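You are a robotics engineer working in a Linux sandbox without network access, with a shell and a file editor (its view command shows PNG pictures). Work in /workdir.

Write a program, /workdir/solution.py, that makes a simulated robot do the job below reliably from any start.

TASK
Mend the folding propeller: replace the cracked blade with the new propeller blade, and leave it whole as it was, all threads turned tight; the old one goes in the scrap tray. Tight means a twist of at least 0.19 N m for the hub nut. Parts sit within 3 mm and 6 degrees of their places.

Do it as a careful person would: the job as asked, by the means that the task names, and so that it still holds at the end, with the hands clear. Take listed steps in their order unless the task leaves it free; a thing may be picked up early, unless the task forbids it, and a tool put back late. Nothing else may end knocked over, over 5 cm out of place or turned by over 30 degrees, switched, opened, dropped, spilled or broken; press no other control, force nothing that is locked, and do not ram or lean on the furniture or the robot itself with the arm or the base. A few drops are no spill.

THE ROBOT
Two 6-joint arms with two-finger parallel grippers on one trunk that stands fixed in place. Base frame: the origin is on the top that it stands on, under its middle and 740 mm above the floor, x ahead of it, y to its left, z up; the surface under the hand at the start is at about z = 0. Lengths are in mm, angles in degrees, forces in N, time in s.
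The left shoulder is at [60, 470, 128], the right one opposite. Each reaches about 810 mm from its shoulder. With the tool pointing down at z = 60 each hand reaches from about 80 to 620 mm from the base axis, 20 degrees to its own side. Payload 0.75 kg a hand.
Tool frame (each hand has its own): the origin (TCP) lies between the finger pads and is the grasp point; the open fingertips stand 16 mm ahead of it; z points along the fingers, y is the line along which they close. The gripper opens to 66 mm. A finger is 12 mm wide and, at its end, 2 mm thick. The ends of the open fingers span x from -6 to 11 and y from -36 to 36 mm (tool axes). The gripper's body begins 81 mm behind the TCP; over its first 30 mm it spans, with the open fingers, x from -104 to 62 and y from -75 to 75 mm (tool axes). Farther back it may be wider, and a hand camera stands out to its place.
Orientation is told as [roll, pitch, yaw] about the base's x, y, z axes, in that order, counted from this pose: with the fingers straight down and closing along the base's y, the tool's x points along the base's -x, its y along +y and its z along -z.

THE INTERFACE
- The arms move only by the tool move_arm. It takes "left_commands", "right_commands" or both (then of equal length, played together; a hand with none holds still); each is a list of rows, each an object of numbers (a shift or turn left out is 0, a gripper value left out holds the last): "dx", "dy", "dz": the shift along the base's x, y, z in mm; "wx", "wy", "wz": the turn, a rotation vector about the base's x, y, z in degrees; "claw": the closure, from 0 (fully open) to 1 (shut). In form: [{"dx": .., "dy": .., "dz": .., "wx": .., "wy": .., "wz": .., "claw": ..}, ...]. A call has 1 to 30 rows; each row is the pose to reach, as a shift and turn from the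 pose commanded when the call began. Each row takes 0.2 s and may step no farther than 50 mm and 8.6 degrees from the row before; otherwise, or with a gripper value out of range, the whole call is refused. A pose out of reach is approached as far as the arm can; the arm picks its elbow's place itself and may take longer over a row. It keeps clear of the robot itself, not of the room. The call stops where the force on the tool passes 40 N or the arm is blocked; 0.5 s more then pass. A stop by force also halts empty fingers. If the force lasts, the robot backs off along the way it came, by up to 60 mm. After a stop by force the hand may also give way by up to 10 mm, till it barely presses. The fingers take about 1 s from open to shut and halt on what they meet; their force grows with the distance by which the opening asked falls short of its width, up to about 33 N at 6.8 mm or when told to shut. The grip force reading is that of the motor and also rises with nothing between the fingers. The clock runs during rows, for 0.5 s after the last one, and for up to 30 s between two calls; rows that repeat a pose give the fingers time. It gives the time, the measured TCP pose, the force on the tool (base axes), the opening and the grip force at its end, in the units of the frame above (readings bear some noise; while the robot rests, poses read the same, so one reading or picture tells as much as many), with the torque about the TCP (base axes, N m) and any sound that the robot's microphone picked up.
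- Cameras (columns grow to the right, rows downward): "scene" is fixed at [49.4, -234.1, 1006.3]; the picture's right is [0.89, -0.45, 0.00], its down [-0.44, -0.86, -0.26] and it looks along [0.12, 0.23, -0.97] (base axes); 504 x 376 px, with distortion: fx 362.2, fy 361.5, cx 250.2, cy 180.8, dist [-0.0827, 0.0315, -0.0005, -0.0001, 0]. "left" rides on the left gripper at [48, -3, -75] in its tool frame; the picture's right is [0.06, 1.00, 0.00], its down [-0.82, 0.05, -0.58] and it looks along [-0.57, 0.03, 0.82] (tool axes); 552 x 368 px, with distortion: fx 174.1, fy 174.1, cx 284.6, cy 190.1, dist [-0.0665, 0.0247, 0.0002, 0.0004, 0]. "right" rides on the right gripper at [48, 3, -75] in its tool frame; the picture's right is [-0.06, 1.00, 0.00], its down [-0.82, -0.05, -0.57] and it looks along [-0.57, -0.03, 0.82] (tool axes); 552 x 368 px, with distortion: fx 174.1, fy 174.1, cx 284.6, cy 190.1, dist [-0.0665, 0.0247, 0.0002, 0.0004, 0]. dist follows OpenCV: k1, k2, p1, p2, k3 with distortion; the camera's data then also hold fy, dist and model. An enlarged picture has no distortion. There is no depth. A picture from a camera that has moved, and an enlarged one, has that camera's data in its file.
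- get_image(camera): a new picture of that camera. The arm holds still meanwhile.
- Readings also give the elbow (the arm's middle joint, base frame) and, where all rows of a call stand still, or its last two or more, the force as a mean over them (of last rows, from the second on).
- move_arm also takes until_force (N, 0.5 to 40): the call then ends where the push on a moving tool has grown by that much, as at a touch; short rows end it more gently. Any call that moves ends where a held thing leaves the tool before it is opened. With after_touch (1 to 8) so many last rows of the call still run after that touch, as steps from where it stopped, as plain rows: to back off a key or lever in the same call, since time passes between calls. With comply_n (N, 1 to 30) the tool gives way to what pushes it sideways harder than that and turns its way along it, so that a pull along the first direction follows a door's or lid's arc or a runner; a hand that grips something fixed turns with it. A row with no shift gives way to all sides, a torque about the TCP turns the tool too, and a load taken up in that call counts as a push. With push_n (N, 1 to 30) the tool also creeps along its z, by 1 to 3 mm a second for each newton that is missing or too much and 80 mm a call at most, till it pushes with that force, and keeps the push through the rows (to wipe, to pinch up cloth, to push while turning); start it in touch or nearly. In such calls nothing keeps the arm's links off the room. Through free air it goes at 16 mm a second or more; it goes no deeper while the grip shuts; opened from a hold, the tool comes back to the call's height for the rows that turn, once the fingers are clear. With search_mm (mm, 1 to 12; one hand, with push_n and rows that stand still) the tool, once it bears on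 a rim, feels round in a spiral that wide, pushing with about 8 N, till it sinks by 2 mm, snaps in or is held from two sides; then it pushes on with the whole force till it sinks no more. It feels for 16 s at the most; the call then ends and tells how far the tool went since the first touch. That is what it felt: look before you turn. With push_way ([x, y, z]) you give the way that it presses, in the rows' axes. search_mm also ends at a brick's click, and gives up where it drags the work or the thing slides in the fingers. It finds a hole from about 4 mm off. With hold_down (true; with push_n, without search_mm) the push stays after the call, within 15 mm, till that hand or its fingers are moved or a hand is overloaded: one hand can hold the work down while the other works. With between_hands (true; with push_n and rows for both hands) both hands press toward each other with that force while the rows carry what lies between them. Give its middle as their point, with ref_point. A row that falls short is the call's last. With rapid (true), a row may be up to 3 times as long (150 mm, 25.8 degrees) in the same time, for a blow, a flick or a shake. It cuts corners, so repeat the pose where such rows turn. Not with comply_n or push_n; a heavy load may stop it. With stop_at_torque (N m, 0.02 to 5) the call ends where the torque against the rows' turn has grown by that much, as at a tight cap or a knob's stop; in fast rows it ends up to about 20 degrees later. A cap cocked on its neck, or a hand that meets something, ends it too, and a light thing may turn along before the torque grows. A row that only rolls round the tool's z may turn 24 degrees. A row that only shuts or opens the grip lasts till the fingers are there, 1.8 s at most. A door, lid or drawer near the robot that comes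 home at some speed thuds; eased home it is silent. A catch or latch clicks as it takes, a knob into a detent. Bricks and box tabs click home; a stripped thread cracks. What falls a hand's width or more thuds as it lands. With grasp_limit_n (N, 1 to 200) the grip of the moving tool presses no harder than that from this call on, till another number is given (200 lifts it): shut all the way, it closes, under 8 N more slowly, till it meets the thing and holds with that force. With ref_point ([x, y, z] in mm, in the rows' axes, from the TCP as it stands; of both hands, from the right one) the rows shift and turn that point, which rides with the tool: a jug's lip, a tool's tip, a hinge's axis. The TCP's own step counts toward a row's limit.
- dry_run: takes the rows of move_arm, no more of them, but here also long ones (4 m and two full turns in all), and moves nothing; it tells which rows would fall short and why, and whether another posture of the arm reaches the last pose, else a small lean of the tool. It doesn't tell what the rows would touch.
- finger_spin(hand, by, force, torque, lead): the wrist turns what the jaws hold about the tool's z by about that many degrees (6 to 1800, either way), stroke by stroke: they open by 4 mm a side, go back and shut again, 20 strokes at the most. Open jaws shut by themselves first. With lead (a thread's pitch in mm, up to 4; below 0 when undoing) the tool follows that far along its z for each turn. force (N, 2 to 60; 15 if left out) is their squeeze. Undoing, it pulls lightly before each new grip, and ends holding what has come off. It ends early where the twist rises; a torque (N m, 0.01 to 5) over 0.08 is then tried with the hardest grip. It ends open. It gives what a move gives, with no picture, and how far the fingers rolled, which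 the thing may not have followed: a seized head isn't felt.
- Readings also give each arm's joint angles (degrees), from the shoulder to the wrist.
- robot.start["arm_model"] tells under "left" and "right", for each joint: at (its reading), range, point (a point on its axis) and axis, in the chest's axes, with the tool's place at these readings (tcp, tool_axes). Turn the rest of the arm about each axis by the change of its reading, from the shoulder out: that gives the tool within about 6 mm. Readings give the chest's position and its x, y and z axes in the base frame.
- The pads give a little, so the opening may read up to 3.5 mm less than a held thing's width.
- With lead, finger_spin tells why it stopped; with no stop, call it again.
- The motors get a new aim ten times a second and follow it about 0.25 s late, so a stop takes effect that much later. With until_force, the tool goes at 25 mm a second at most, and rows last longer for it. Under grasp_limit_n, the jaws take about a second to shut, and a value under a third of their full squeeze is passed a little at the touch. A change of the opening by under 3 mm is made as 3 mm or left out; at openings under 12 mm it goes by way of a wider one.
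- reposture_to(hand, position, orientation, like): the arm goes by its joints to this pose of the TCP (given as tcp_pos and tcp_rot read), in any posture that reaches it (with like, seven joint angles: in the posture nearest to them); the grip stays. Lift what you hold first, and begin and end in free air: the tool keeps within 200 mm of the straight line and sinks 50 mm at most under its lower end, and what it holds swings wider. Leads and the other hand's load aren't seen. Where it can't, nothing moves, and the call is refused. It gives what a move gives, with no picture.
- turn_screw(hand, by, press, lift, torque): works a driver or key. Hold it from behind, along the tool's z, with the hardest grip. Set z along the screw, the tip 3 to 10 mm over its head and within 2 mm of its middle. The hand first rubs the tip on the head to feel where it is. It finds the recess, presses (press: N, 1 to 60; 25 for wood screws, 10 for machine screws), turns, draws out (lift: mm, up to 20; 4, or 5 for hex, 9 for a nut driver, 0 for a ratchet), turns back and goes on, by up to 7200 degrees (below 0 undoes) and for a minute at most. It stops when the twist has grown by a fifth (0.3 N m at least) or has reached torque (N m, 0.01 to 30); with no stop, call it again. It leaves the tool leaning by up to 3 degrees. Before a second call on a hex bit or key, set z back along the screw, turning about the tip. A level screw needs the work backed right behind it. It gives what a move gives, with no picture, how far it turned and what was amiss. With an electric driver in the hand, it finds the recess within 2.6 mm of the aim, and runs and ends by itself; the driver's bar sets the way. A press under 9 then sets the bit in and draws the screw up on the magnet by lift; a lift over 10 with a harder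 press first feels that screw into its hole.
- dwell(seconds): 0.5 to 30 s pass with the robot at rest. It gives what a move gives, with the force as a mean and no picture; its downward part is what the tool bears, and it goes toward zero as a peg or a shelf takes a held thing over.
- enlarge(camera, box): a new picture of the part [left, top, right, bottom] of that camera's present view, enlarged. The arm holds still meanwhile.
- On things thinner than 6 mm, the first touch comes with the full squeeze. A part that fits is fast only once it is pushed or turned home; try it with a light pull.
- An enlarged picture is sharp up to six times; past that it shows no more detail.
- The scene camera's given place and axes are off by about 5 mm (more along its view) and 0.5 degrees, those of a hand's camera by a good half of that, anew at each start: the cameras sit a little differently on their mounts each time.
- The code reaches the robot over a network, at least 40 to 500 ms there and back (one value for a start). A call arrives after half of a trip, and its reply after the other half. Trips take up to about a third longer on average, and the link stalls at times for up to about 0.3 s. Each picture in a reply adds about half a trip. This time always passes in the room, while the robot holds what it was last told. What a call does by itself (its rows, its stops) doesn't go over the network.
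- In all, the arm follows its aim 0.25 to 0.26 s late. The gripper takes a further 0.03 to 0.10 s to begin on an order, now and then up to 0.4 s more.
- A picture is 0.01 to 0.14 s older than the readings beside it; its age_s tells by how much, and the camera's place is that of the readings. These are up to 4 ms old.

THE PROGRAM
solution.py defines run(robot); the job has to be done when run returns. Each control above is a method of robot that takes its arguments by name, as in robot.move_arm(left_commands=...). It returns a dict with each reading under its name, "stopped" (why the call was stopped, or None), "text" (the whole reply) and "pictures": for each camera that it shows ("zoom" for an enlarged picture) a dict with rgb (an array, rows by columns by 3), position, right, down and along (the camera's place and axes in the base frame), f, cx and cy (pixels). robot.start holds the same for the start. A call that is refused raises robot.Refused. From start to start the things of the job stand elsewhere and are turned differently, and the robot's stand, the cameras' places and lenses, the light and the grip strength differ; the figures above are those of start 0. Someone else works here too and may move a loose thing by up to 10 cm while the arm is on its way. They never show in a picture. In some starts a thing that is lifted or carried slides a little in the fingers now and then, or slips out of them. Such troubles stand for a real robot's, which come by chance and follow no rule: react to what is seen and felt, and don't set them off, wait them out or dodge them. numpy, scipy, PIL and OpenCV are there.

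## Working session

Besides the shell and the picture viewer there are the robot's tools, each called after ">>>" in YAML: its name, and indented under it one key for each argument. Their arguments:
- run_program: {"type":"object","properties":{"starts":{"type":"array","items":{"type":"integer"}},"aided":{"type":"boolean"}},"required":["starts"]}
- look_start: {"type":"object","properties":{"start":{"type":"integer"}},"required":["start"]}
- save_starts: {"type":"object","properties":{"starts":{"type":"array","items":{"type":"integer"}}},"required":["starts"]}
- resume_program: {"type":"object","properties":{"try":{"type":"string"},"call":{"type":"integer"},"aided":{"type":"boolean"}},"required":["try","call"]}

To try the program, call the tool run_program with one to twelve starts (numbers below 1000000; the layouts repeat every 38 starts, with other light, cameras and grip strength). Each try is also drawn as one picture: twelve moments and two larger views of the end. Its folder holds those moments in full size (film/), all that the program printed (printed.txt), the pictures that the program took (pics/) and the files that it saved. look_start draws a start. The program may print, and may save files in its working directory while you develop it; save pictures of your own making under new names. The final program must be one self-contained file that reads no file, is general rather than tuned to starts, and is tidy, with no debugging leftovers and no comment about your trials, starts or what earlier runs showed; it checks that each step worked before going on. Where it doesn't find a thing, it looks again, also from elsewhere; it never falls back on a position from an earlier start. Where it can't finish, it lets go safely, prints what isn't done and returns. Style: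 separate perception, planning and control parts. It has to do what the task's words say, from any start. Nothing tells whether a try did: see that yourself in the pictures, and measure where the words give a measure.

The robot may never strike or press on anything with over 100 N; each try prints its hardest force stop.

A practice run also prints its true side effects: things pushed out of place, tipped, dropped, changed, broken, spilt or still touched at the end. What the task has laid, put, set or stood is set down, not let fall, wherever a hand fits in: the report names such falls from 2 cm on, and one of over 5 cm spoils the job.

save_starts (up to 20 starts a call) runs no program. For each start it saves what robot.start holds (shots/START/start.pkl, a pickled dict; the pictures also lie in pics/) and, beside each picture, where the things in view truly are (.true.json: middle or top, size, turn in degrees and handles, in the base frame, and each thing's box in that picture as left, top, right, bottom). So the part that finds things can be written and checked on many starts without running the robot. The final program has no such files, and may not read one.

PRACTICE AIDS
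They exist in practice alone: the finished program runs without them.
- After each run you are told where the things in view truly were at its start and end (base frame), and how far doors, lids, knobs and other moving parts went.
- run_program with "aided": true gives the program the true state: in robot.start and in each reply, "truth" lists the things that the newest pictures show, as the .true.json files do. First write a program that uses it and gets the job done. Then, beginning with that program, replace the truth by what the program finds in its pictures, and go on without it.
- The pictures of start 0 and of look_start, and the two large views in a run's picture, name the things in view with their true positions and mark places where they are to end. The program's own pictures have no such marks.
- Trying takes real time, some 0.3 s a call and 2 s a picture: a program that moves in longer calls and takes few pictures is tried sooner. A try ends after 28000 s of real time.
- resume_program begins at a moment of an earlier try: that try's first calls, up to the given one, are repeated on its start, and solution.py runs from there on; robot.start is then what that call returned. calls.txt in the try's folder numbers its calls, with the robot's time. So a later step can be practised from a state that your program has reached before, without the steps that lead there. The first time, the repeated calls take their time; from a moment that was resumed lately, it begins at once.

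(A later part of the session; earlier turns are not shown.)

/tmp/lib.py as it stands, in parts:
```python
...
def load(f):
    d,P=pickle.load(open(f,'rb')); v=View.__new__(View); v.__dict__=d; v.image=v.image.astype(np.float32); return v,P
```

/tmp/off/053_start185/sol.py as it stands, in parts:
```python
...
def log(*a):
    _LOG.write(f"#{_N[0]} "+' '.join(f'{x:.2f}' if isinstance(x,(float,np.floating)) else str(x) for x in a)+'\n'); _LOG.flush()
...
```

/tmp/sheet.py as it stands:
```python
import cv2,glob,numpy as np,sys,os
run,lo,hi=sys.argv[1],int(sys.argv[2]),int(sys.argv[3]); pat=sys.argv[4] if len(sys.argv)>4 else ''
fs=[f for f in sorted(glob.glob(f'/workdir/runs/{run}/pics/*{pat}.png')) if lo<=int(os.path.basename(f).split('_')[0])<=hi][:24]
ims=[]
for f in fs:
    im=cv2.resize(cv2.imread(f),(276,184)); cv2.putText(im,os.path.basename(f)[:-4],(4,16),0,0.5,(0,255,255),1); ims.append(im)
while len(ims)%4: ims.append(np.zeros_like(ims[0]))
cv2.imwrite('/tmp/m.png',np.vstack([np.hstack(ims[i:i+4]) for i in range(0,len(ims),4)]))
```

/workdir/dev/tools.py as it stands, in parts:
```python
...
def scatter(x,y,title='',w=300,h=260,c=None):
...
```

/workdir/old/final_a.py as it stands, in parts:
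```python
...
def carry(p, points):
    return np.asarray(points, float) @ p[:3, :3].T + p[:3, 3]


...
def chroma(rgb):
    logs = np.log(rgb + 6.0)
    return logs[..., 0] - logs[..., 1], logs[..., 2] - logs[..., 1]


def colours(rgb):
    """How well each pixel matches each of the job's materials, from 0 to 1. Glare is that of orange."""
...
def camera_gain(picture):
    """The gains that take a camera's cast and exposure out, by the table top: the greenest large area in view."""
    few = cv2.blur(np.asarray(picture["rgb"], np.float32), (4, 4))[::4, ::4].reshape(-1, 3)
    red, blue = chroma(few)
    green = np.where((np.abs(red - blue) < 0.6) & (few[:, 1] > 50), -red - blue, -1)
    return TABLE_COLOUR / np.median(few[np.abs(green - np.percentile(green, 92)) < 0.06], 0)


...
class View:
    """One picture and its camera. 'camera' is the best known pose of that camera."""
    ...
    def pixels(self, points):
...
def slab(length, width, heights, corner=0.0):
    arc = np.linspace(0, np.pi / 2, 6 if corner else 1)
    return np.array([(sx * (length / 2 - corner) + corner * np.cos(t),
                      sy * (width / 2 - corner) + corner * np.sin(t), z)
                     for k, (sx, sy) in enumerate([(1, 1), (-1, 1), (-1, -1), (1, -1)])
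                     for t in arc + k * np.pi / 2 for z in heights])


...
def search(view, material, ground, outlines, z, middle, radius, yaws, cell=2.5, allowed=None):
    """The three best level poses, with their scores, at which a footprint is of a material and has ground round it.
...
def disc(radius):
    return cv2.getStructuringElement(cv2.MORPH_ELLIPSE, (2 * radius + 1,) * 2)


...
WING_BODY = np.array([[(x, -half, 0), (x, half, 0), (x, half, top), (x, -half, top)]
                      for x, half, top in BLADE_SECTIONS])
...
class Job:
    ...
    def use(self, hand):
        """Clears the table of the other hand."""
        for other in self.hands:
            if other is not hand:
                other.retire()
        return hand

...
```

```bash
cd /workdir && sed -n 1,110p dev/p4_arm.py; sed -n 250,300p dev/p6_skills.py; ls runs/060_start1026/pics | head -30
```

```text
# ============================================================================
# Control: the arms
# ============================================================================

JOINT_PLAY = np.array([0.17, 1.1, 0.5, 0.17, 0.3, 0.27])
JOINT_SAG = np.array([0.0, -1.1, -0.4, 0.0, 0.0, 0.0])
JOINT_ERROR = np.array([1.0, 1.5, 1.5, 3.0, 3.0, 3.0])
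STRAIGHT_ELBOW, BENT_ELBOW, EASY_BENDS = 13.0, 50.0, (10.0, 80.0, 0.0, 90.0)
FULL_OPENING, BEARING_FORCE = 66.0, 14.0
ROW_KEYS = ("dx", "dy", "dz", "wx", "wy", "wz")
ROW_SHIFT, ROW_TURN, ROW_COUNT = 49.0, 8.5, 30


class Trouble(Exception):
    """A step did not work."""


class Chain:
    """An arm's kinematics, from the robot's own description."""

    def __init__(self, model, chest):
        self.used = [k for k, axis in enumerate(model["axis"]) if norm(axis) > 0.5]
        self.at = np.array(model["at"])[self.used]
        self.low, self.high = np.array(model["range"], float)[self.used].T
        self.low[2] = STRAIGHT_ELBOW
        self.points = np.array(model["point"])[self.used] + chest
        self.axes = unit(np.array(model["axis"])[self.used])
        axes = Rotation.from_matrix(np.array(model["tool_axes"]).T).as_matrix()
        self.tool = pose(np.array(model["tcp"]) + chest, axes)
        self.shoulder = self.points[1]

    def forward(self, joints):
        """The tool's pose and its change for one degree of each joint."""
        link, points, axes = np.eye(4), [], []
        for point, axis, rotation in zip(self.points, self.axes, turn(self.axes * (joints - self.at)[:, None])):
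            points.append(carry(link, point))
            axes.append(link[:3, :3] @ axis)
            link = link @ pose(point - rotation @ point, rotation)
        tool, axes = link @ self.tool, np.array(axes)
        return tool, np.vstack([np.radians(np.cross(axes, tool[:3, 3] - points).T), axes.T])

    def solve(self, goal, joints):
        """The joint angles for a pose, from a nearby posture; None where it is out of reach."""
        for _ in range(40):
            joints = np.clip(joints, self.low, self.high)
            tool, slopes = self.forward(joints)
            miss = gap(goal, tool)
            if norm(miss) < 0.003:
                return joints
            step = np.linalg.solve(slopes.T @ slopes + 1e-4 * np.eye(6), slopes.T @ miss)
            joints = joints + step / max(1.0, np.abs(step).max() / 15)
        return None

    def reach(self, goal):
        """The joint angles for a pose, wherever the arm is now; None where it is out of reach."""
        swing = wrap(bearing(goal[:3, 3] - self.shoulder) - bearing(self.tool[:3, 3] - self.shoulder))
        twist = wrap(yaw_of(goal) - yaw_of(self.tool) - swing)
        return self.solve(goal, wrap(np.r_[self.at[0] + swing * self.axes[0, 2], EASY_BENDS,
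                                           self.at[5] + twist * self.axes[5, 2]]))


class Link:
    """The robot and its newest readings."""

    def __init__(self, robot):
        self.robot, self.readings = robot, robot.start
        self.gains = {camera: camera_gain(picture) for camera, picture in robot.start["pictures"].items()}

    def call(self, name, **arguments):
        try:
            reply = getattr(self.robot, name)(**arguments)
        except self.robot.Refused as refusal:
            raise Trouble(f"{name} was refused: {refusal}") from refusal
        if "left_tcp_pos" in reply:
            self.readings = reply
        return reply

    def look(self, camera):
        return View(self.call("get_image", camera=camera)["pictures"][camera], self.gains[camera])

    def look_closer(self, camera, wide, points):
        """An enlarged view of the part of a wide view that holds these points."""
        spots = wide.pixels(np.asarray(points, float))
        low, high = spots.min(0), spots.max(0)
        half = wide.size / 2 * np.clip(((high - low) / wide.size).max(), 1 / 6, 0.9)
        middle = np.clip((low + high) / 2, half, wide.size - half)
        box = [int(v) for v in (*(middle - half), *(middle + half))]
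        view = View(self.call("enlarge", camera=camera, box=box)["pictures"]["zoom"], self.gains[camera])
        view.camera = wide.camera
        return view


class Arm:
    """Moves one hand by its true pose, allowing for the joints' play and for the errors of their readings."""

    def __init__(self, link, side):
        self.link, self.side = link, side
        self.sign = 1 if side == "left" else -1
        self.chain = Chain(link.readings["arm_model"][side], np.array(link.readings["chest position"]))
        self.sag, self.joint_error, self.tool_error = JOINT_SAG, np.zeros(6), np.zeros(6)
        self.aim, self.mount, self.balked = None, None, []

    def reading(self, name):
        return self.link.readings[f"{self.side}_{name}"]

    @property
    def read_pose(self):
        rotation = Rotation.from_euler("xyz", self.reading("tcp_rot"), degrees=True).as_matrix()
        return pose(self.reading("tcp_pos"), rotation @ FINGERS_DOWN)
        self.travel(shifted(part.pose @ grip, 65 * Z))
        if not self.spot(part):
            return
        part.lost = True
        self.open_to(part.width + 20)
        self.move(shifted(part.pose @ grip, 30 * Z), pace=10)
        views = self.see(carry(part.pose, 1.6 * part.bodies[0]))
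        found = part.fit(views, part.pose, [5, 5, 4, 5, 5, 4] if tilt_of(part.pose) > 4 else [4, 4, 3, 1.5, 1.5, 3], 7)
        log('close', part.name, six(found.pose), gap(found.pose, part.pose), found.support, found.count, found.doubt); keep('close', views[-1], (part.shape, found.pose))  #DBG
        if found.support < 0.4:
            raise Trouble(f"the {part.name} is not where it was")
        part.pose = facing(part, found.pose, yaw_of(part.pose))
        self.grasp(part, grip)
        part.lost = part.fallen = False
        self.move(shifted(self.pose, 20 * Z), pace=5, free=False)
        self.measure_load(self.see(self.load_outline()))

    def turn_over(self):
        """Stands the blade on its tip, and lays it down the other way up while its root turns in a light grip."""
        part = self.load
        swing, descent, place = plan_turnover(self, self.bench)
        self.travel(swing[0])
        self.load, part.pose, part.lost, part.fallen = None, place, True, True
        self.move(*swing[1:], pace=12, free=False)
        self.look(); st(self, 'over'); truth('propeller')  #DBG
        self.shut(LIGHT_GRIP)
        self.move(*descent[:-1], shifted(descent[-1], 12 * Z), pace=8, free=False)
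        self.look(); st(self, 'laid'); truth('propeller')  #DBG
        self.touch_down(descent[-1])
        self.load, self.held, part.shape = part, inverse(self.pose) @ place, BLADE
        self.release()

    def drag(self, part, tool, shift):
        """Draws or pushes a flat part over the table with the tips of the shut fingers."""
        part.lost = True
        self.shut()
        self.travel(shifted(tool, 15 * Z))
        self.settle(shifted(tool, 15 * Z), 1.5, angle=1.5, tries=2)
        try:
            pressing = self.touch_down(tool, 16.0)
            st(self, 'drag from'); truth(part.name.split()[-1])  #DBG
            self.move(pressing, shifted(pressing, shift), pace=4, free=False)
        except Trouble:
            self.balked.append(tool)
            raise
        st(self, 'drag to'); truth(part.name.split()[-1])  #DBG
        self.move(shifted(tool, shift + 30 * Z), pace=6, free=False)
        part.pose = shifted(part.pose, shift)

    def holds_askew(self):
        return not self.has_view or tilt_of(self.held) < (150 if self.load.period else 165)
000_left.json
000_left.png
000_right.json
000_right.png
000_scene.json
000_scene.png
009_left.json
009_left.png
010_right.json
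010_right.png
011_scene.json
011_scene.png
012_scene.json
012_scene.png
015_left.json
015_left.png
016_zoom.json
016_zoom.png
018_left.json
018_left.png
019_zoom.json
019_zoom.png
020_zoom.json
020_zoom.png
024_right.json
024_right.png
025_zoom.json
025_zoom.png
028_right.json
028_right.png
```

```bash
cd /workdir && cat > /tmp/oe.py <<'E'
import sys,json,cv2,numpy as np,importlib.util,glob
sp=importlib.util.spec_from_file_location('s','/workdir/old/final_a.py'); s=importlib.util.module_from_spec(sp); sp.loader.exec_module(s)
np.set_printoptions(precision=2,suppress=True,linewidth=170)
def pic(p):
    d=json.load(open(p+'.json')); d['rgb']=cv2.imread(p+'.png')[:,:,::-1].copy(); return d
R='/workdir/runs/060_start1026/pics/'
p0=pic(R+'000_left'); g=s.camera_gain(p0); print('gain',g)
p=pic(R+'222_left'); v=s.View(p,g)
for n,(x,y) in dict(table=(420,140),table2=(200,80),wood=(370,60),wood2=(290,130),wood3=(300,65),blade=(320,90),blade2=(280,125),post=(360,100)).items():
    rgb=v.image[y,x]; print(n,p['rgb'][y,x],rgb,np.array(s.chroma(rgb)),{k:round(float(a),2) for k,a in s.colours(rgb).items() if a>0.05})
k=s.colours(v.image)
im=np.hstack([p['rgb'],np.clip(v.image,0,255).astype(np.uint8)])
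m=np.dstack([k['orange'],k['table'],k['wood']])*255; m2=np.dstack([k['glare'],k['pale'],k['wood']])*255
im=np.vstack([im,np.hstack([m,m2]).astype(np.uint8)])
cv2.imwrite('/tmp/m.png',im[:,:,::-1])
E
python3 /tmp/oe.py
```

```text
gain [0.54 0.6  0.62]
table [235 254 233] [123.9  151.66 136.42] [-0.19 -0.1 ] {'table': 1.0, 'light': 1.0}
table2 [243 255 243] [127.78 152.   141.81] [-0.17 -0.07] {'table': 0.93, 'pale': 0.06, 'light': 1.0}
wood [255 213 113] [134.02 126.61  65.97] [ 0.05 -0.61] {'wood': 0.43, 'light': 1.0}
wood2 [255 198 108] [134.09 118.27  63.71] [ 0.12 -0.58] {'wood': 1.0, 'light': 1.0}
wood3 [255 252 176] [134.09 149.7  102.25] [-0.11 -0.36] {'table': 0.91, 'light': 1.0}
blade [255 200 101] [133.98 119.32  58.91] [ 0.11 -0.66] {'wood': 1.0, 'light': 1.0}
blade2 [255 195  95] [134.02 116.54  55.59] [ 0.13 -0.69] {'wood': 1.0, 'light': 1.0}
post [255 254 186] [134.08 151.38 108.76] [-0.12 -0.32] {'table': 1.0, 'light': 1.0}
```

View /tmp/m.png

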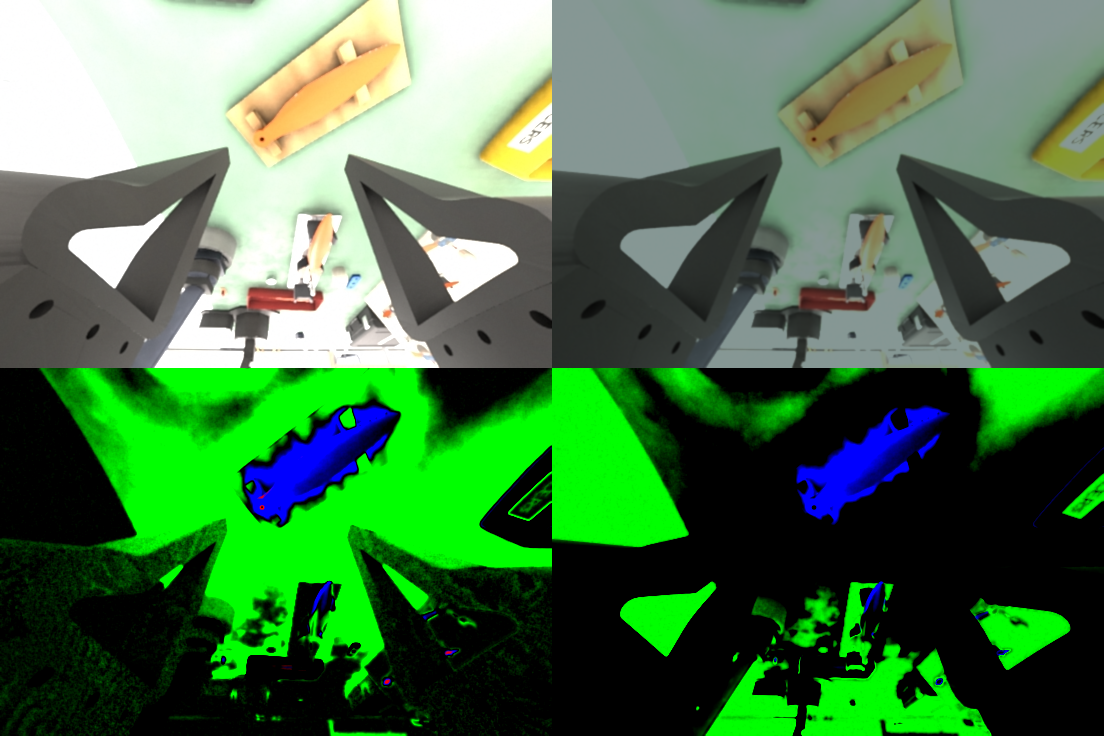

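```bash
cd /workdir && ls shots | wc -l; ls runs | wc -l; df -h /workdir | tail -1; cat > /tmp/expo.py <<'E'
import sys,json,cv2,numpy as np,importlib.util,glob,re,pickle
sp=importlib.util.spec_from_file_location('s','/workdir/old/final_a.py'); s=importlib.util.module_from_spec(sp); sp.loader.exec_module(s)
np.set_printoptions(precision=2,suppress=True,linewidth=170)
seen={}
for p in sorted(glob.glob('/workdir/runs/*/pics/000_left.png'))+sorted(glob.glob('/workdir/shots/*/pics/000_left.png')):
    n=int(re.search(r'(?:start|shots/)(\d+)',p).group(1))
    if n in seen: continue
    seen[n]=(p,[s.TABLE_COLOUR/s.camera_gain({'rgb':cv2.imread(p.replace('left',c))[:,:,::-1]}) for c in ('left','right','scene')])
print(len(seen))
A=np.array([v[1] for v in seen.values()]); N=list(seen)
for i,c in enumerate(('left','right','scene')):
    print(c,np.percentile(A[:,i,1],[0,1,5,25,50,75,95,99,100]))
    for k in np.argsort(-A[:,i,0])[:8]: print('   ',N[k],A[k,i],seen[N[k]][0].split('/')[3])
E
python3 /tmp/expo.py; python3 /tmp/sheet.py 060_start1026 0 30
```

```text
100
362
/dev/vda        252G   70G   12G  86% /
275
left [ 73.38 110.13 121.86 134.22 147.   158.31 177.93 190.3  252.62]
    1026 [227.37 252.62 214.12] 060_start1026
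    1001 [156.88 174.12 139.56] 058_start1001
    172 [155.56 185.19 155.94] 052_start172
    7 [155.56 197.12 173.31] 021_start7
    228 [153.12 187.19 157.47] 057_start228
    136 [152.94 190.19 162.19] 046_start136
    191 [151.75 185.56 159.  ] 053_start191
    161 [150.94 190.19 165.91] 049_start161
right [ 99.62 107.4  118.06 129.62 137.38 147.84 161.21 176.69 181.5 ]
    187 [147.62 179.56 158.06] 053_start187
    1027 [145.62 178.12 152.25] 060_start1027
    17 [143.94 176.19 150.75] 022_start17
    85 [142.62 181.5  157.91] 036_start85
    177 [142.56 174.   149.19] 052_start177
    68 [137.56 164.38 143.25] 035_start68
    51 [135.34 164.94 139.97] 026_start51
    1008 [134.44 161.   137.62] 058_start1008
scene [ 71.25  97.06 108.51 122.81 132.5  142.06 158.25 170.16 190.94]
    67 [155.62 190.94 167.25] 026_start67
    116 [139.25 182.38 157.09] 038_start116
    40 [136.88 171.31 150.38] 032_start40
    1027 [135.25 169.75 148.81] 060_start1027
    119 [134.25 162.06 139.  ] 044_start119
    221 [133.19 165.72 140.25] 056_start221
    14 [132.44 159.62 136.81] 022_start14
    30 [131.44 166.31 143.19] 027_start30
```

View /tmp/m.png

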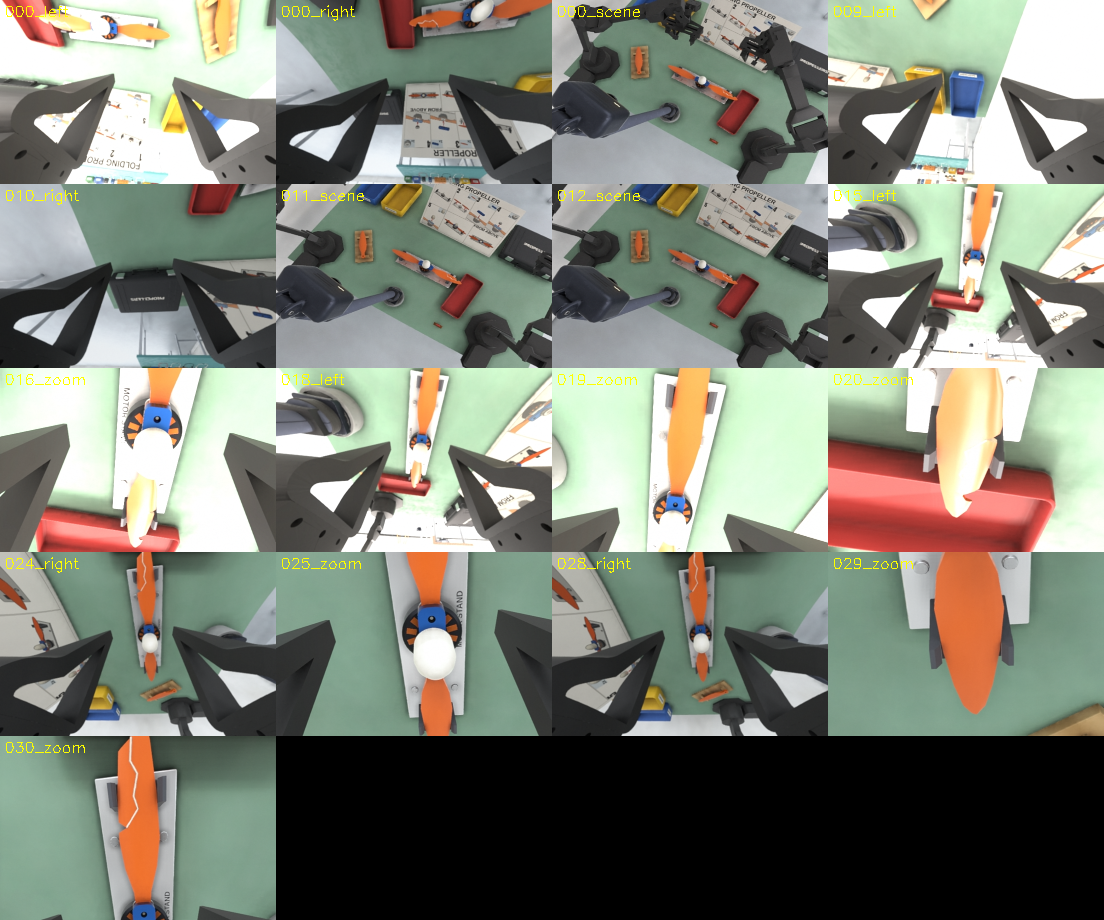

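```bash
cd /workdir && ls runs/057_start228 | grep -E 'find|close|load' | tr '\n' ' '; grep -n "find new blade" runs/057_start228/log.txt runs/057_start22[0-7]/log.txt | head -20; cat /tmp/sheet.py; cat dev/slips.py; cat dev/p0_geom.py | sed -n 1,40p
```

```text
v041_load.pkl v041_load.png v044_load.pkl v044_load.png v108_load.pkl v108_load.png v111_load.pkl v111_load.png v135_load.pkl v135_load.png v138_load.pkl v138_load.png v165_load.pkl v165_load.png v170_load.pkl v170_load.png v185_find.pkl v185_find.png v188_find.pkl v188_find.png v191_find.pkl v191_find.png v195_close.pkl v195_close.png v205_load.pkl v205_load.png v208_load.pkl v208_load.png v211_load.pkl v211_load.png v214_load.pkl v214_load.png v223_load.pkl v223_load.png v231_load.pkl v231_load.png v239_load.pkl v239_load.png v242_load.pkl v242_load.png v252_find.pkl v252_find.png v256_close.pkl v256_close.png v266_load.pkl v266_load.png v269_load.pkl v269_load.png v272_load.pkl v272_load.png v281_load.pkl v281_load.png v289_load.pkl v289_load.png v292_load.pkl v292_load.png v301_find.pkl v301_find.png v305_close.pkl v305_close.png v312_load.pkl v312_load.png v315_load.pkl v315_load.png v318_load.pkl v318_load.png v327_load.pkl v327_load.png v335_load.pkl v335_load.png v338_load.pkl v338_load.png v410_find.pkl v410_find.png v414_close.pkl v414_close.png v424_load.pkl v424_load.png v427_load.pkl v427_load.png v430_load.pkl v430_load.png v433_load.pkl v433_load.png v442_load.pkl v442_load.png v450_load.pkl v450_load.png v458_load.pkl v458_load.png v466_load.pkl v466_load.png v469_load.pkl v469_load.png runs/057_start228/log.txt:139:#185 find new blade [0.97, 0.96, 0.95, 0.95, 0.5, 0.48]
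runs/057_start228/log.txt:152:#188 find new blade [0.96, 0.95, 0.89, 0.88, 0.48, 0.43]
runs/057_start228/log.txt:166:#191 find new blade [0.94, 0.91, 0.82, 0.82, 0.46, 0.42]
runs/057_start227/log.txt:188:#212 find new blade [0.49, 0.47, 0.47, 0.47, 0.32, 0.31]
runs/057_start227/log.txt:199:#215 find new blade [0.91, 0.9, 0.85, 0.84, 0.49, 0.48]
runs/057_start227/log.txt:213:#218 find new blade [0.95, 0.93, 0.89, 0.87, 0.5, 0.46]
import cv2,glob,numpy as np,sys,os
run,lo,hi=sys.argv[1],int(sys.argv[2]),int(sys.argv[3]); pat=sys.argv[4] if len(sys.argv)>4 else ''
fs=[f for f in sorted(glob.glob(f'/workdir/runs/{run}/pics/*{pat}.png')) if lo<=int(os.path.basename(f).split('_')[0])<=hi][:24]
ims=[]
for f in fs:
    im=cv2.resize(cv2.imread(f),(276,184)); cv2.putText(im,os.path.basename(f)[:-4],(4,16),0,0.5,(0,255,255),1); ims.append(im)
while len(ims)%4: ims.append(np.zeros_like(ims[0]))
cv2.imwrite('/tmp/m.png',np.vstack([np.hstack(ims[i:i+4]) for i in range(0,len(ims),4)]))
import pickle,sys,glob,numpy as np
np.set_printoptions(precision=1,suppress=True,linewidth=200)
for D in sys.argv[1:]:
    R=pickle.load(open(f'/workdir/runs/{D}/rec.pkl','rb'))
    for n,(name,kw,r) in enumerate(R):
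        if r.get('stopped') and 'left the tool' in r['stopped']:
            side='left' if 'left_commands' in kw else 'right'
            print(D,n,side)
            for m in range(n-9,n+1):
                nm,k,q=R[m]
                if f'{side}_tcp_pos' in q: print('   ',m,nm,len(k.get(side+'_commands',[])),np.array(q[side+'_tcp_pos']),q[side+'_gripper_width'],q['time'], k.get('grasp_limit_n',''))
"""Mends the folding propeller.

The spinner, the hub nut and the clamp bar are taken off and set aside, the cracked blade is laid in the scrap
tray, the new blade goes on its pin, and the hub is built up again with the nut turned tight.

Perception fits the things' outlines to the pictures; the stand serves as the landmark by which each hand learns
where it truly is. Planning chooses hands, grips, ways and places. Control moves the arms, and checks each step by
sight and by feel. A step that fails is tried again from a fresh look.
"""

import copy
from collections import namedtuple
from contextlib import suppress
from itertools import product

import cv2
import numpy as np
from scipy.spatial.transform import Rotation

# ============================================================================
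# Geometry. A pose is a 4 x 4 matrix; lengths are in mm, angles in degrees.
# ============================================================================

X, Y, Z = np.eye(3)
FINGERS_DOWN = np.diag([-1.0, 1.0, -1.0])


def turn(vector):
    return Rotation.from_rotvec(np.asarray(vector, float), degrees=True).as_matrix()


def turn_vector(rotation):
    return Rotation.from_matrix(rotation).as_rotvec(degrees=True)


def pose(place=(0, 0, 0), rotation=None):
    out = np.eye(4)
    out[:3, 3] = place
    if rotation is not None:
        out[:3, :3] = rotation
```

```bash
cd /workdir && sed -n 110,289p dev/p4_arm.py
```

```text
        return pose(self.reading("tcp_pos"), rotation @ FINGERS_DOWN)

    @property
    def joints(self):
        rough = np.array(self.reading("joint angles"))[self.chain.used]
        fine = self.chain.solve(self.read_pose, rough)
        return rough if fine is None else fine

    @property
    def pose(self):
        return stepped(self.chain.forward(self.joints + self.joint_error)[0], self.tool_error)

    @property
    def opening(self):
        return self.reading("gripper_width")

    def bears(self):
        """Whether the tool presses down on something, harder than the joints' friction accounts for."""
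        return self.reading("force")[2] > BEARING_FORCE

    def has_balked_at(self, tool):
        """Whether this arm has been kept back near this pose before, as from the robot's own body."""
        return any(norm(gap(tool, other)[:2]) < 40 and norm(gap(tool, other)[3:]) < 30 for other in self.balked)

    def set_true_pose(self, true):
        """Adopts a measured pose of the tool, and puts the readings' error down to the joints."""
        joints = self.joints
        tool, slopes = self.chain.forward(joints)
        scale = np.array([2.0, 2.0, 2.0, 0.3, 0.3, 0.3])
        slopes = slopes / scale[:, None]
        self.joint_error = np.linalg.solve(slopes.T @ slopes + np.diag(JOINT_ERROR ** -2.0),
                                           slopes.T @ (gap(true, tool) / scale))
        self.tool_error = gap(true, self.chain.forward(joints + self.joint_error)[0])

    def joints_along(self, poses):
        """The joint readings at which the tool is truly at these poses."""
        joints, path = self.joints + self.joint_error, []
        for goal in poses:
            joints = self.chain.solve(stepped(goal, -self.tool_error), joints)
            if joints is None:
                raise Trouble(f"the {self.side} hand cannot reach {np.round(goal[:3, 3])}")
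            path.append(joints - self.joint_error)
        return path

    def anchor(self):
        """Commands outright the aim that keeps the hand where it is, so that the aim is known from here on.

        An arm that is stretched nearly straight is bent first, since it could not be steered from there."""
        joints, posture = self.joints + self.sag, np.array(self.reading("joint angles"))
        if joints[2] < STRAIGHT_ELBOW + 6:
            joints = joints + (BENT_ELBOW - joints[2]) * np.array([0, -0.56, 1, 0, -0.44, 0])
        self.aim, posture[self.chain.used] = self.chain.forward(joints)[0], joints
        angles = Rotation.from_matrix(self.aim[:3, :3] @ FINGERS_DOWN).as_euler("xyz", degrees=True)
        try:
            self.link.call("reposture_to", hand=self.side, position=self.aim[:3, 3].tolist(),
                           orientation=angles.tolist(), like=posture.tolist())
        except Trouble:
            self.aim = self.slack_aim()

    def row(self, aim, opening=None):
        row = dict(zip(ROW_KEYS, map(float, gap(aim, self.aim))))
        return row if opening is None else {**row, "claw": float(1 - min(opening / FULL_OPENING, 1))}

    def send(self, aims, openings=None, **options):
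        """Commands these poses, and these openings of the jaws, one a row."""
        rows = [self.row(*step) for step in zip(aims, openings or [None] * len(aims))]
        reply = self.link.call("move_arm", **{f"{self.side}_commands": rows}, **options)
        if "robot's body" in reply["text"]:
            self.balked.append(self.pose)
        if reply["stopped"] or "out of reach" in reply["text"]:
            self.anchor()
            raise Trouble(f"the {self.side} arm did not get there: {reply['stopped'] or 'out of reach'}")
        self.aim = aims[-1]

    def play(self, path, free=True):
        """Follows a path of joint readings. Each joint's aim leads it by its play, in the way it has to go.

        A free move, one that touches nothing, also shows how far the joints sag under their aims."""
        start = previous = self.joints
        aimed = self.chain.solve(self.aim, start)
        lead, aims = np.zeros(6) if aimed is None else aimed - start - self.sag, []
        for joints in path:
            limit = np.maximum(JOINT_PLAY, np.abs(lead) * (lead * (joints - previous) >= 0))
            lead = np.clip(lead + (joints - previous) * JOINT_PLAY / 0.04, -limit, limit)
            aims.append(self.chain.forward(joints + self.sag + lead)[0])
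            previous = joints
        aims = line_through([self.aim, *aims], ROW_SHIFT, ROW_TURN)[1:]
        for piece in np.array_split(aims, int(np.ceil(len(aims) / ROW_COUNT))):
            self.send(piece)
        if free:
            now = self.joints
            lead = lead + previous - now
            slid = (np.abs(now - start) > 0.25) & (np.abs(previous - start) > 0.1) & (lead * (now - start) > 0)
            limit = JOINT_PLAY * np.where(slid, 1.15, 2.0)
            sag = self.sag + lead - np.clip(lead, -limit, limit)
            if np.abs(sag - JOINT_SAG).max() > 3:
                self.anchor()
                raise Trouble(f"the {self.side} arm is held back")
            self.sag = sag

    def move(self, *goals, pace=25.0, free=True):
        """Goes through the poses in straight lines, at pace mm a row, and eases into the last one."""
        poses = line_through([self.pose, *goals], pace, min(6.0, pace / 2))
        poses.insert(-1, stepped(poses[-1], gap(poses[-2], poses[-1]) / 4))
        self.play(self.joints_along(poses[1:]), free)

    def settle(self, goal, within=0.6, point=(0, 0, 16), angle=0.6, tries=6):
        """Nudges the joints till a point of the tool is where the goal has it. Tells whether it got there."""
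        point = pose(point)
        allowed = np.array([within, within, 1.5 * within, angle, angle, angle])
        for attempt in range(tries + 1):
            now = self.pose
            miss = gap(goal @ point, now @ point) / allowed
            if max(norm(miss[:2]), abs(miss[2]), norm(miss[3:5]), abs(miss[5])) < 1:
                return True
            if attempt == tries or (self.bears() and miss[2] < 0.5):
                return False
            joints = self.joints
            slopes = self.chain.forward(joints + self.joint_error)[1]
            slopes[:3] += np.radians(np.cross(slopes[3:].T, now[:3, :3] @ point[:3, 3]).T)
            self.play([joints + fewest_joints(slopes / allowed[:, None], miss)])

    def touch_down(self, goal, beyond=4.0):
        """Sinks from just above a pose till the tool bears on something. Gives the pose that it then aims for."""
        for height in np.arange(12, -beyond - 1, -2.0):
            pressing = shifted(goal, height * Z)
            self.move(pressing, pace=2, free=False)
            st(self, f'press {height}')  #DBG
            if self.bears():
                break
        return pressing

    def slack_aim(self, goal=None):
        """The aim that lies in the middle of the joints' play, with the tool at the goal or where it is."""
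        joints = self.joints if goal is None else self.joints_along([goal])[0]
        return self.chain.forward(joints + self.sag)[0]

    def open_to(self, opening):
        self.send([self.aim], [opening])

    def shut(self, force=200):
        self.send([self.aim] * 2, [0.0] * 2, grasp_limit_n=force)

    def look(self):
        view = self.link.look(self.side)
        if self.mount is None:
            self.mount = inverse(self.read_pose) @ view.camera
        view.camera = self.pose @ self.mount
        return view

    def hide_fingers(self, view):
        for edge in finger_edges(max(self.opening, 0.0)):
            spots = view.pixels(carry(view.camera @ inverse(self.mount), edge))
            far = [spots[k] + 900 * unit(spots[k] - spots[j]) for k, j in ((0, 1), (-1, -2))]
            view.hide(np.vstack([spots, far]), margin=1 + view.focal[0] / 300)

    def fit_fingers(self):
        """Where the fingers seem to be in the hand's own view, which tells how the camera sits on the hand."""
        wide, edges = self.look(), finger_edges(self.opening)
        views = [wide, self.link.look_closer(self.side, wide, carry(self.pose, np.vstack(edges)))]
        views, shape = [view.within(self.pose) for view in views], [Contour(e, "dark", "light", 0.7) for e in edges]
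        fits = [fit(views, shape, pose(), [4, 4, 4, 0.3, 0.3, 0.3], 8, start=pose((0, y, z)))
                for y, z in ((0, 0), *product((-4, 4), (-6, 6)))]
        found = max(fits, key=lambda found: found.support); log('mount', gap(found.pose, pose()), found.support, found.count); keep('mount', views[1], (shape, found.pose))  #DBG
        return max(fits, key=lambda found: found.support)


def fewest_joints(slopes, miss):
    """A joint step that takes most of the miss away and stirs as few joints as it can: each may stick or jump."""
    scatter = np.sum((slopes * np.array([0.07, 0.15, 0.13, 0.07, 0.09, 0.09])) ** 2, 0)
    best_cost, best = np.inf, None
    for choice in range(1, 64):
        used = [k for k in range(6) if choice >> k & 1]
        step = np.zeros(6)
        step[used] = np.linalg.lstsq(slopes[:, used], miss, rcond=None)[0]
        cost = norm(slopes @ step - miss) ** 2 + 0.5 * scatter[used].sum() + 0.02 * norm(step) ** 2
        if cost < best_cost:
            best_cost, best = cost, step
    return best
```

```bash
cd /workdir && sed -n 300,479p dev/p6_skills.py
```

```text
        return not self.has_view or tilt_of(self.held) < (150 if self.load.period else 165)

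    def can_bring(self, places):
        return any(effort(self, place @ inverse(self.held)) < MOST_EFFORT for place in places)

    def easiest(self, places):
        return min(places, key=lambda place: effort(self, place @ inverse(self.held))
                   + norm(gap(place, self.load_pose)[3:]) / 20)

    def put_down(self, place):
        """Lowers the load till it, or else the fingertips, rest on what is under this pose."""
        self.travel(shifted(place, 25 * Z) @ inverse(self.held))
        if self.has_view:
            self.measure_load(self.see(self.load_outline()))
        goal = place @ inverse(self.held)
        floor, tips = carry(place, self.load.points)[:, 2].min(), carry(goal, FINGERTIPS)[:, 2].min()
        self.touch_down(shifted(goal, max(floor - tips, 0) * Z))
        st(self, 'down')  #DBG
        self.check_grip()
        self.release()

    def spot_tray(self):
        """Carries the blade to beside the tray, where it does not hide it. Tells where the tray is, or None."""
        start, tray = at_height(self.pose, CARRY_HEIGHT), self.bench.tray
        options = []
        for place, side in product(tray_places(tray), (-70, 70)):
            goal = at_height(place @ pose((-55, side, 0)) @ inverse(self.held), CARRY_HEIGHT)
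            if self.can_bring([place]):
                price = plan_route(self, self.bench.room, start, goal, self.load_points())[0]
                options.append((price + 2 * effort(self, place @ inverse(self.held)), goal))
        if not options:
            raise Trouble("the scrap tray is out of reach")
        self.travel(min(options, key=lambda option: option[0])[1])
        return find_tray(self.past_load(self.see()[0]), tray[:3, 3], 130)

    # --- Fitting ---

    def holding_at(self, height, offset=(0, 0)):
        """The tool's pose that has the load over its seat, with its underside at this height."""
        seat = shifted(at_height(self.load.seat, height), (*offset, 0))
        return self.bench.stand @ seat @ inverse(self.held)

    def load_miss(self, height, offset=(0, 0)):
        return gap(self.holding_at(height, offset) @ self.held, self.load_pose)

    def line_up(self, height, offset):
        for _ in range(4):
            self.settle(self.holding_at(height, offset), 0.4, self.held[:3, 3], 0.8)
            self.study_hub()
            miss = self.load_miss(height, offset)
            log('line up', miss)  #DBG
            if norm(miss[:2]) < (0.9 if self.load.is_blade else 0.6) and abs(miss[2]) < 2 and norm(miss[3:]) < 2:
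                return

    def slide_on(self):
        """Brings the load over its pin or shaft, and some millimetres down it."""
        part = self.load
        self.travel(self.holding_at(SHAFT_TOP + 14))
        self.study_hub()
        for height in np.arange(part.mouth + 6, SHAFT_TOP + 8, 14.0)[:2][::-1]:
            self.move(self.holding_at(height), pace=6)
            self.study_hub()
        for offset in [(0, 0), (0, 0), (0, 1), (0, -1), (1, 0), (-1, 0)]:
            self.move(self.holding_at(part.mouth + 3, offset), pace=2)
            self.line_up(part.mouth + 3, offset)
            self.move(self.holding_at(part.mouth - 5.5, offset), pace=1.2, free=False)
            self.study_hub()
            miss = self.load_miss(part.mouth)
            st(self, 'slid'); log('   miss', miss)  #DBG
            if miss[2] > 2.2 and norm(miss[:2]) < 3:
                return
            self.move(self.holding_at(part.mouth + 4), pace=2, free=False)
        raise Trouble(f"the {part.name} does not go on")

    def press_home(self, height, most, slack):
        """Pushes the load down to this height, within the slack, aiming up to 'most' mm beyond it."""
        for beyond in np.arange(2, most + 1, 3):
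            self.move(self.holding_at(height - beyond), pace=2, free=False)
            st(self, 'pressed'); log('   miss', self.load_miss(height))  #DBG
            self.check_grip()
            if self.load_pose[2, 3] < height + 1.2 and (most < 10 or self.link.readings.get("heard")):
                return
        if self.load_pose[2, 3] > height + slack + 1:
            raise Trouble(f"the {self.load.name} does not go down to its seat")

    def check_seat(self, part, height, slack):
        """Makes sure that a part that was let go sits at this height, within the slack, and points the right way."""
        part.lost = True
        place = self.measure_seat(part, self.study_hub(), height)
        if place is None or abs(place[2, 3] - height) > slack or abs(gap(place, self.bench.stand @ part.seat)[5]) > 4:
            raise Trouble(f"the {part.name} is not on its seat")
        self.bench.mount(part, height)
        part.lost = False

    # --- Turning the nut ---

    def nut_grip(self, rise=0.0):
        return self.over_stand(0, 0, self.nut_height + self.bench.nut.grip[2] + rise)

    @property
    def nut_height(self):
        return self.bench.nut.pose[2, 3]

    def rolled(self, aim, angle):
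        """An aim with the wrist rolled this far, in the way in which it has room."""
        return aim @ flat_pose((0, 0, 0), -self.sign * angle)

    def straddle_nut(self):
        """Puts the open fingers round the nut, on its axis."""
        self.open_to(self.bench.nut.width + 18)
        self.travel(self.nut_grip(30))
        self.study_hub()
        self.move(self.nut_grip(1), pace=5)
        self.follow_nut(0.0)

    def follow_nut(self, rise):
        """Measures the nut's height, which has changed by about this much, and brings the fingers level with it."""
        nut = self.bench.nut
        place = self.measure_seat(nut, self.study_hub(), np.clip(self.nut_height + rise, NUT_SEAT, THREAD_START))
        if place is None:
            raise Trouble("the hub nut is not seen on the shaft")
        self.bench.mount(nut, place[2, 3])
        self.settle(self.nut_grip(), 2.0, angle=1.2, tries=3)

    def spin_nut(self, way):
        """Two quick strokes on the nut; way is +1 to undo it, -1 to run it down. Tells how far it rose."""
        start, opened = self.nut_height, self.bench.nut.width + 10
        aim = self.slack_aim(self.nut_grip(way * DOUBLE_STROKE_LEAD / 2))
        self.send([aim])
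        out = [self.rolled(aim, STROKE * k / 6) for k in range(7)]
        shut_out = way == self.sign
        aims = out + out[::-1] if shut_out else out[1:] + out[::-1] + out[:1]
        openings = [0.0] * 7 + [opened] * 7 if shut_out else [opened] * 6 + [0.0] * 7 + [opened]
        self.send(aims * 2, openings * 2)
        st(self, 'strokes')  #DBG
        self.follow_nut(way * DOUBLE_STROKE_LEAD)
        return self.nut_height - start

    def twist_nut(self):
        """One slow clockwise stroke, which ends once the nut is tight. Tells the hardest twist that it held."""
        opened, aim = self.bench.nut.width + 10, self.slack_aim(self.nut_grip())
        start, end = (STROKE, 0.0) if self.sign > 0 else (0.0, STROKE)
        self.send([aim] + [self.rolled(aim, start * k / 6) for k in range(1, 7)], [opened] * 7)
        self.shut()
        angle, twists = start, [0.0, 0.0]
        while angle != end and min(twists[-2:]) < FULL_TWIST:
            step = 14.0 if max(twists[-2:]) < SNUG_TWIST else 4.0 if twists[-1] < FULL_TWIST else 1.0
            angle += np.clip(end - angle, -step, step)
            self.send([self.rolled(aim, angle)] * 2)
            twists.append(self.reading("torque")[2])
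            if max(twists) > ENOUGH_TWIST and max(twists[-3:]) < max(twists) - 0.05:
                break
        log('twists', np.array(twists), 'w', self.opening)  #DBG
        self.open_to(opened)
        self.send([self.rolled(aim, angle * k / 6) for k in range(5, -1, -1)])
        self.follow_nut(-abs(angle - start) / 360 * THREAD_PITCH)
        return max(map(min, zip(twists, twists[1:])))

    def unscrew(self):
        """Turns the nut till it is at the top of its thread and rises no more."""
        self.straddle_nut()
        for _ in range(14):
            if self.spin_nut(1) < DOUBLE_STROKE_LEAD / 2 and self.nut_height > THREAD_START - 1.2:
                return
        raise Trouble("the hub nut does not come loose")

    def screw_tight(self):
        """Runs the nut down and tightens it: to the full twist or, where the fingers slip, twice to enough."""
        self.straddle_nut()
        for _ in range(14):
            if self.nut_height < NUT_SEAT + 1.1:
                break
            self.spin_nut(-1)
        else:
            raise Trouble("the hub nut does not run down")
        twists = [0.0, 0.0]
        while len(twists) < 9 and twists[-1] < FULL_TWIST and twists[-2] < ENOUGH_TWIST:
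            twists = sorted([*twists, self.twist_nut()])
        if twists[-1] < ENOUGH_TWIST or self.nut_height > NUT_SEAT + 1.0:
            raise Trouble("the hub nut does not come tight")
```

```bash
cd /workdir && cat > /tmp/wood.py <<'E'
import sys,json,cv2,numpy as np,importlib.util,glob,re,pickle
sp=importlib.util.spec_from_file_location('s','/workdir/old/final_a.py'); s=importlib.util.module_from_spec(sp); sp.loader.exec_module(s)
np.set_printoptions(precision=2,suppress=True,linewidth=170)
import matplotlib; matplotlib.use('Agg'); import matplotlib.pyplot as plt
fig,ax=plt.subplots(3,6,figsize=(18,9)); i=0
for D in sorted(glob.glob('/workdir/runs/05[67]_start*')):
    ns=[int(m) for m in re.findall(r'#(\d+) find new blade',open(D+'/log.txt').read())]
    if len(ns)<2 or i>=6: continue
    d,pl=pickle.load(open(f'{D}/v{ns[1]:03d}_find.pkl','rb'))
    if not pl: continue
    v=s.View.__new__(s.View); v.__dict__.update(d); P=pl[0]
    def mask(pts):
        m=np.zeros(v.hidden.shape,np.uint8); cv2.fillPoly(m,[v.pixels(s.carry(P,pts)).round().astype(np.int32)],1); return m
    b=mask(s.BLADE_FOOTPRINT+2*s.Z); r=mask(s.slab(170,56,[-18])+77*s.X)
    bi=cv2.erode(b,s.disc(2))>0; wi=(r>0)&(cv2.dilate(b,s.disc(3))==0)
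    im=v.image.astype(np.float32); red,blue=s.chroma(im)
    ax[0,i].imshow(v.image[:200,130:450]); ax[0,i].set_title(D[-12:])
    ax[1,i].scatter(blue[wi],red[wi],s=1,c='b'); ax[1,i].scatter(blue[bi],red[bi],s=1,c='r'); ax[1,i].set_xlim(-1.1,0); ax[1,i].set_ylim(0,1); ax[1,i].grid()
    ax[2,i].scatter(blue[wi],im[...,1][wi],s=1,c='b'); ax[2,i].scatter(blue[bi],im[...,1][bi],s=1,c='r'); ax[2,i].set_xlim(-1.1,0); ax[2,i].set_ylim(50,190); ax[2,i].grid()
    i+=1
plt.tight_layout(); plt.savefig('/tmp/m.png',dpi=75)
E
python3 /tmp/wood.py
```

```text
Traceback (most recent call last):
  File "/tmp/wood.py", line 4, in <module>
    import matplotlib; matplotlib.use('Agg'); import matplotlib.pyplot as plt
    ^^^^^^^^^^^^^^^^^
ModuleNotFoundError: No module named 'matplotlib'
```

View /tmp/m.png

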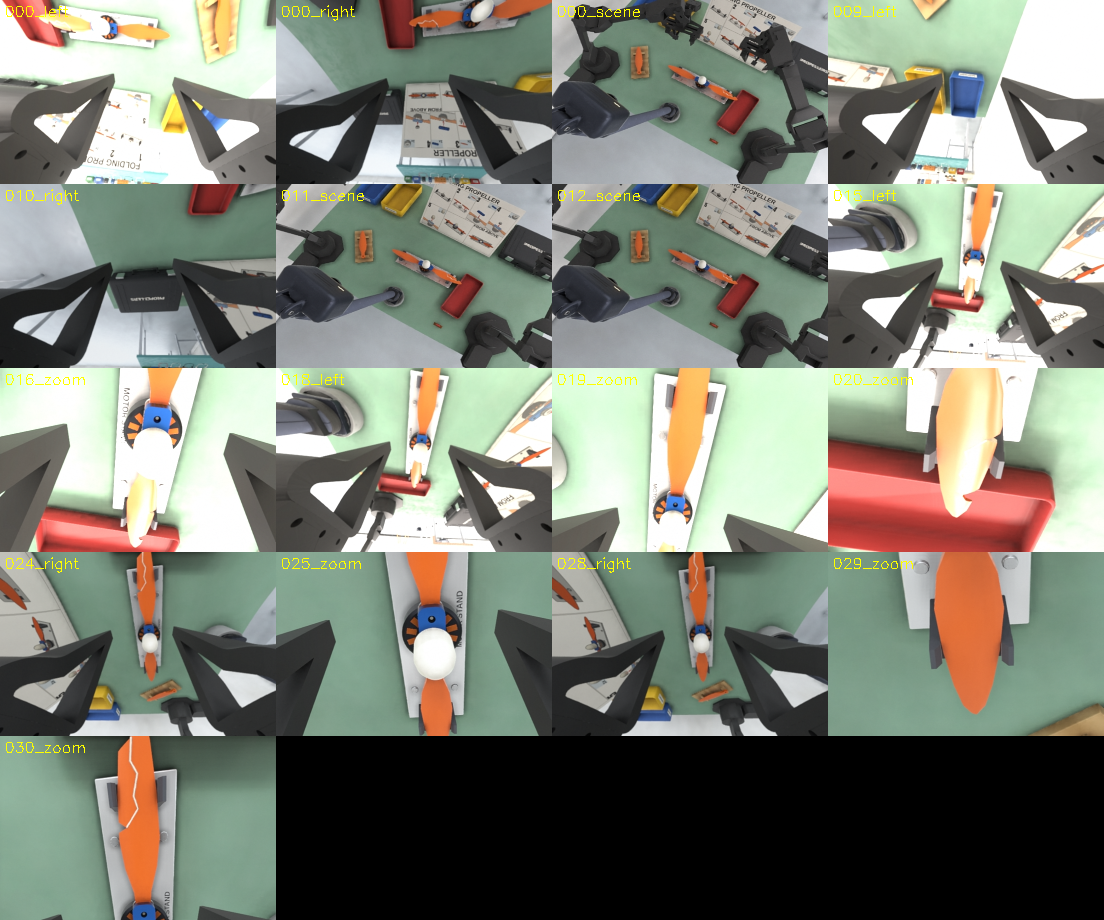

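```bash
cd /workdir && cat > /tmp/wood.py <<'E'
import sys,json,cv2,numpy as np,importlib.util,glob,re,pickle
sp=importlib.util.spec_from_file_location('s','/workdir/old/final_a.py'); s=importlib.util.module_from_spec(sp); sp.loader.exec_module(s)
np.set_printoptions(precision=2,suppress=True,linewidth=170)
i=0; ims=[]
for D in sorted(glob.glob('/workdir/runs/05[67]_start*')):
    ns=[int(m) for m in re.findall(r'#(\d+) find new blade',open(D+'/log.txt').read())]
    if len(ns)<2 or i>=12: continue
    d,pl=pickle.load(open(f'{D}/v{ns[1]:03d}_find.pkl','rb'))
    if not pl: continue
    v=s.View.__new__(s.View); v.__dict__.update(d); P=pl[0]
    def mask(pts):
        m=np.zeros(v.hidden.shape,np.uint8); cv2.fillConvexPoly(m,cv2.convexHull(v.pixels(s.carry(P,pts)).round().astype(np.int32)),1); return m
    b=mask(s.WING_BODY.reshape(-1,3)); r=mask(s.slab(170,56,[-18])+77*s.X)
    bi=cv2.erode(b,s.disc(3))>0; wi=(r>0)&(cv2.dilate(b|mask(s.ROOT_BODY),s.disc(4))==0)
    im=v.image.astype(np.float32); red,blue=s.chroma(im)
    q=[5,50,95]
    print(D[-8:],'blade red',np.percentile(red[bi],q),'blue',np.percentile(blue[bi],q),'G',np.percentile(im[...,1][bi],q).round(),'| wood red',np.percentile(red[wi],q),'blue',np.percentile(blue[wi],q),'G',np.percentile(im[...,1][wi],q).round())
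    i+=1
E
python3 /tmp/wood.py
```

```text
start172 blade red [0.46 0.55 0.64] blue [-0.67 -0.6  -0.46] G [ 98. 109. 120.] | wood red [0.15 0.19 0.22] blue [-0.37 -0.33 -0.3 ] G [ 61.  98. 147.]
start210 blade red [0.68 0.7  0.72] blue [-0.65 -0.59 -0.53] G [101. 108. 111.] | wood red [0.18 0.22 0.25] blue [-0.35 -0.31 -0.28] G [ 65. 104. 147.]
start217 blade red [0.65 0.7  0.72] blue [-0.68 -0.62 -0.51] G [104. 112. 121.] | wood red [0.18 0.22 0.26] blue [-0.38 -0.33 -0.3 ] G [ 64. 104. 154.]
start218 blade red [0.52 0.61 0.67] blue [-0.68 -0.57 -0.47] G [110. 118. 130.] | wood red [0.15 0.2  0.24] blue [-0.37 -0.32 -0.28] G [ 67. 111. 144.]
start219 blade red [0.68 0.71 0.74] blue [-0.67 -0.6  -0.52] G [ 97. 110. 117.] | wood red [0.19 0.23 0.26] blue [-0.35 -0.32 -0.28] G [ 62.  99. 153.]
start220 blade red [0.66 0.72 0.74] blue [-0.68 -0.6  -0.5 ] G [ 97. 103. 114.] | wood red [0.19 0.23 0.27] blue [-0.38 -0.33 -0.29] G [ 57.  98. 141.]
start221 blade red [0.58 0.68 0.72] blue [-0.72 -0.59 -0.41] G [105. 114. 130.] | wood red [0.18 0.22 0.26] blue [-0.39 -0.34 -0.31] G [ 65. 107. 145.]
start222 blade red [0.64 0.69 0.71] blue [-0.67 -0.61 -0.51] G [104. 111. 120.] | wood red [0.18 0.22 0.25] blue [-0.36 -0.33 -0.3 ] G [ 69. 105. 150.]
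start223 blade red [0.67 0.7  0.73] blue [-0.7  -0.63 -0.55] G [ 99. 106. 111.] | wood red [0.18 0.21 0.25] blue [-0.38 -0.34 -0.31] G [ 66. 109. 150.]
start224 blade red [0.62 0.68 0.72] blue [-0.72 -0.59 -0.48] G [ 99. 106. 117.] | wood red [0.18 0.22 0.25] blue [-0.39 -0.33 -0.3 ] G [ 59.  99. 135.]
start225 blade red [0.69 0.72 0.75] blue [-0.69 -0.61 -0.52] G [106. 113. 122.] | wood red [0.19 0.23 0.26] blue [-0.37 -0.33 -0.3 ] G [ 68. 108. 150.]
start226 blade red [0.6  0.7  0.74] blue [-0.73 -0.58 -0.37] G [102. 111. 129.] | wood red [0.04 0.22 0.25] blue [-0.38 -0.32 -0.12] G [ 48.  99. 141.]
```

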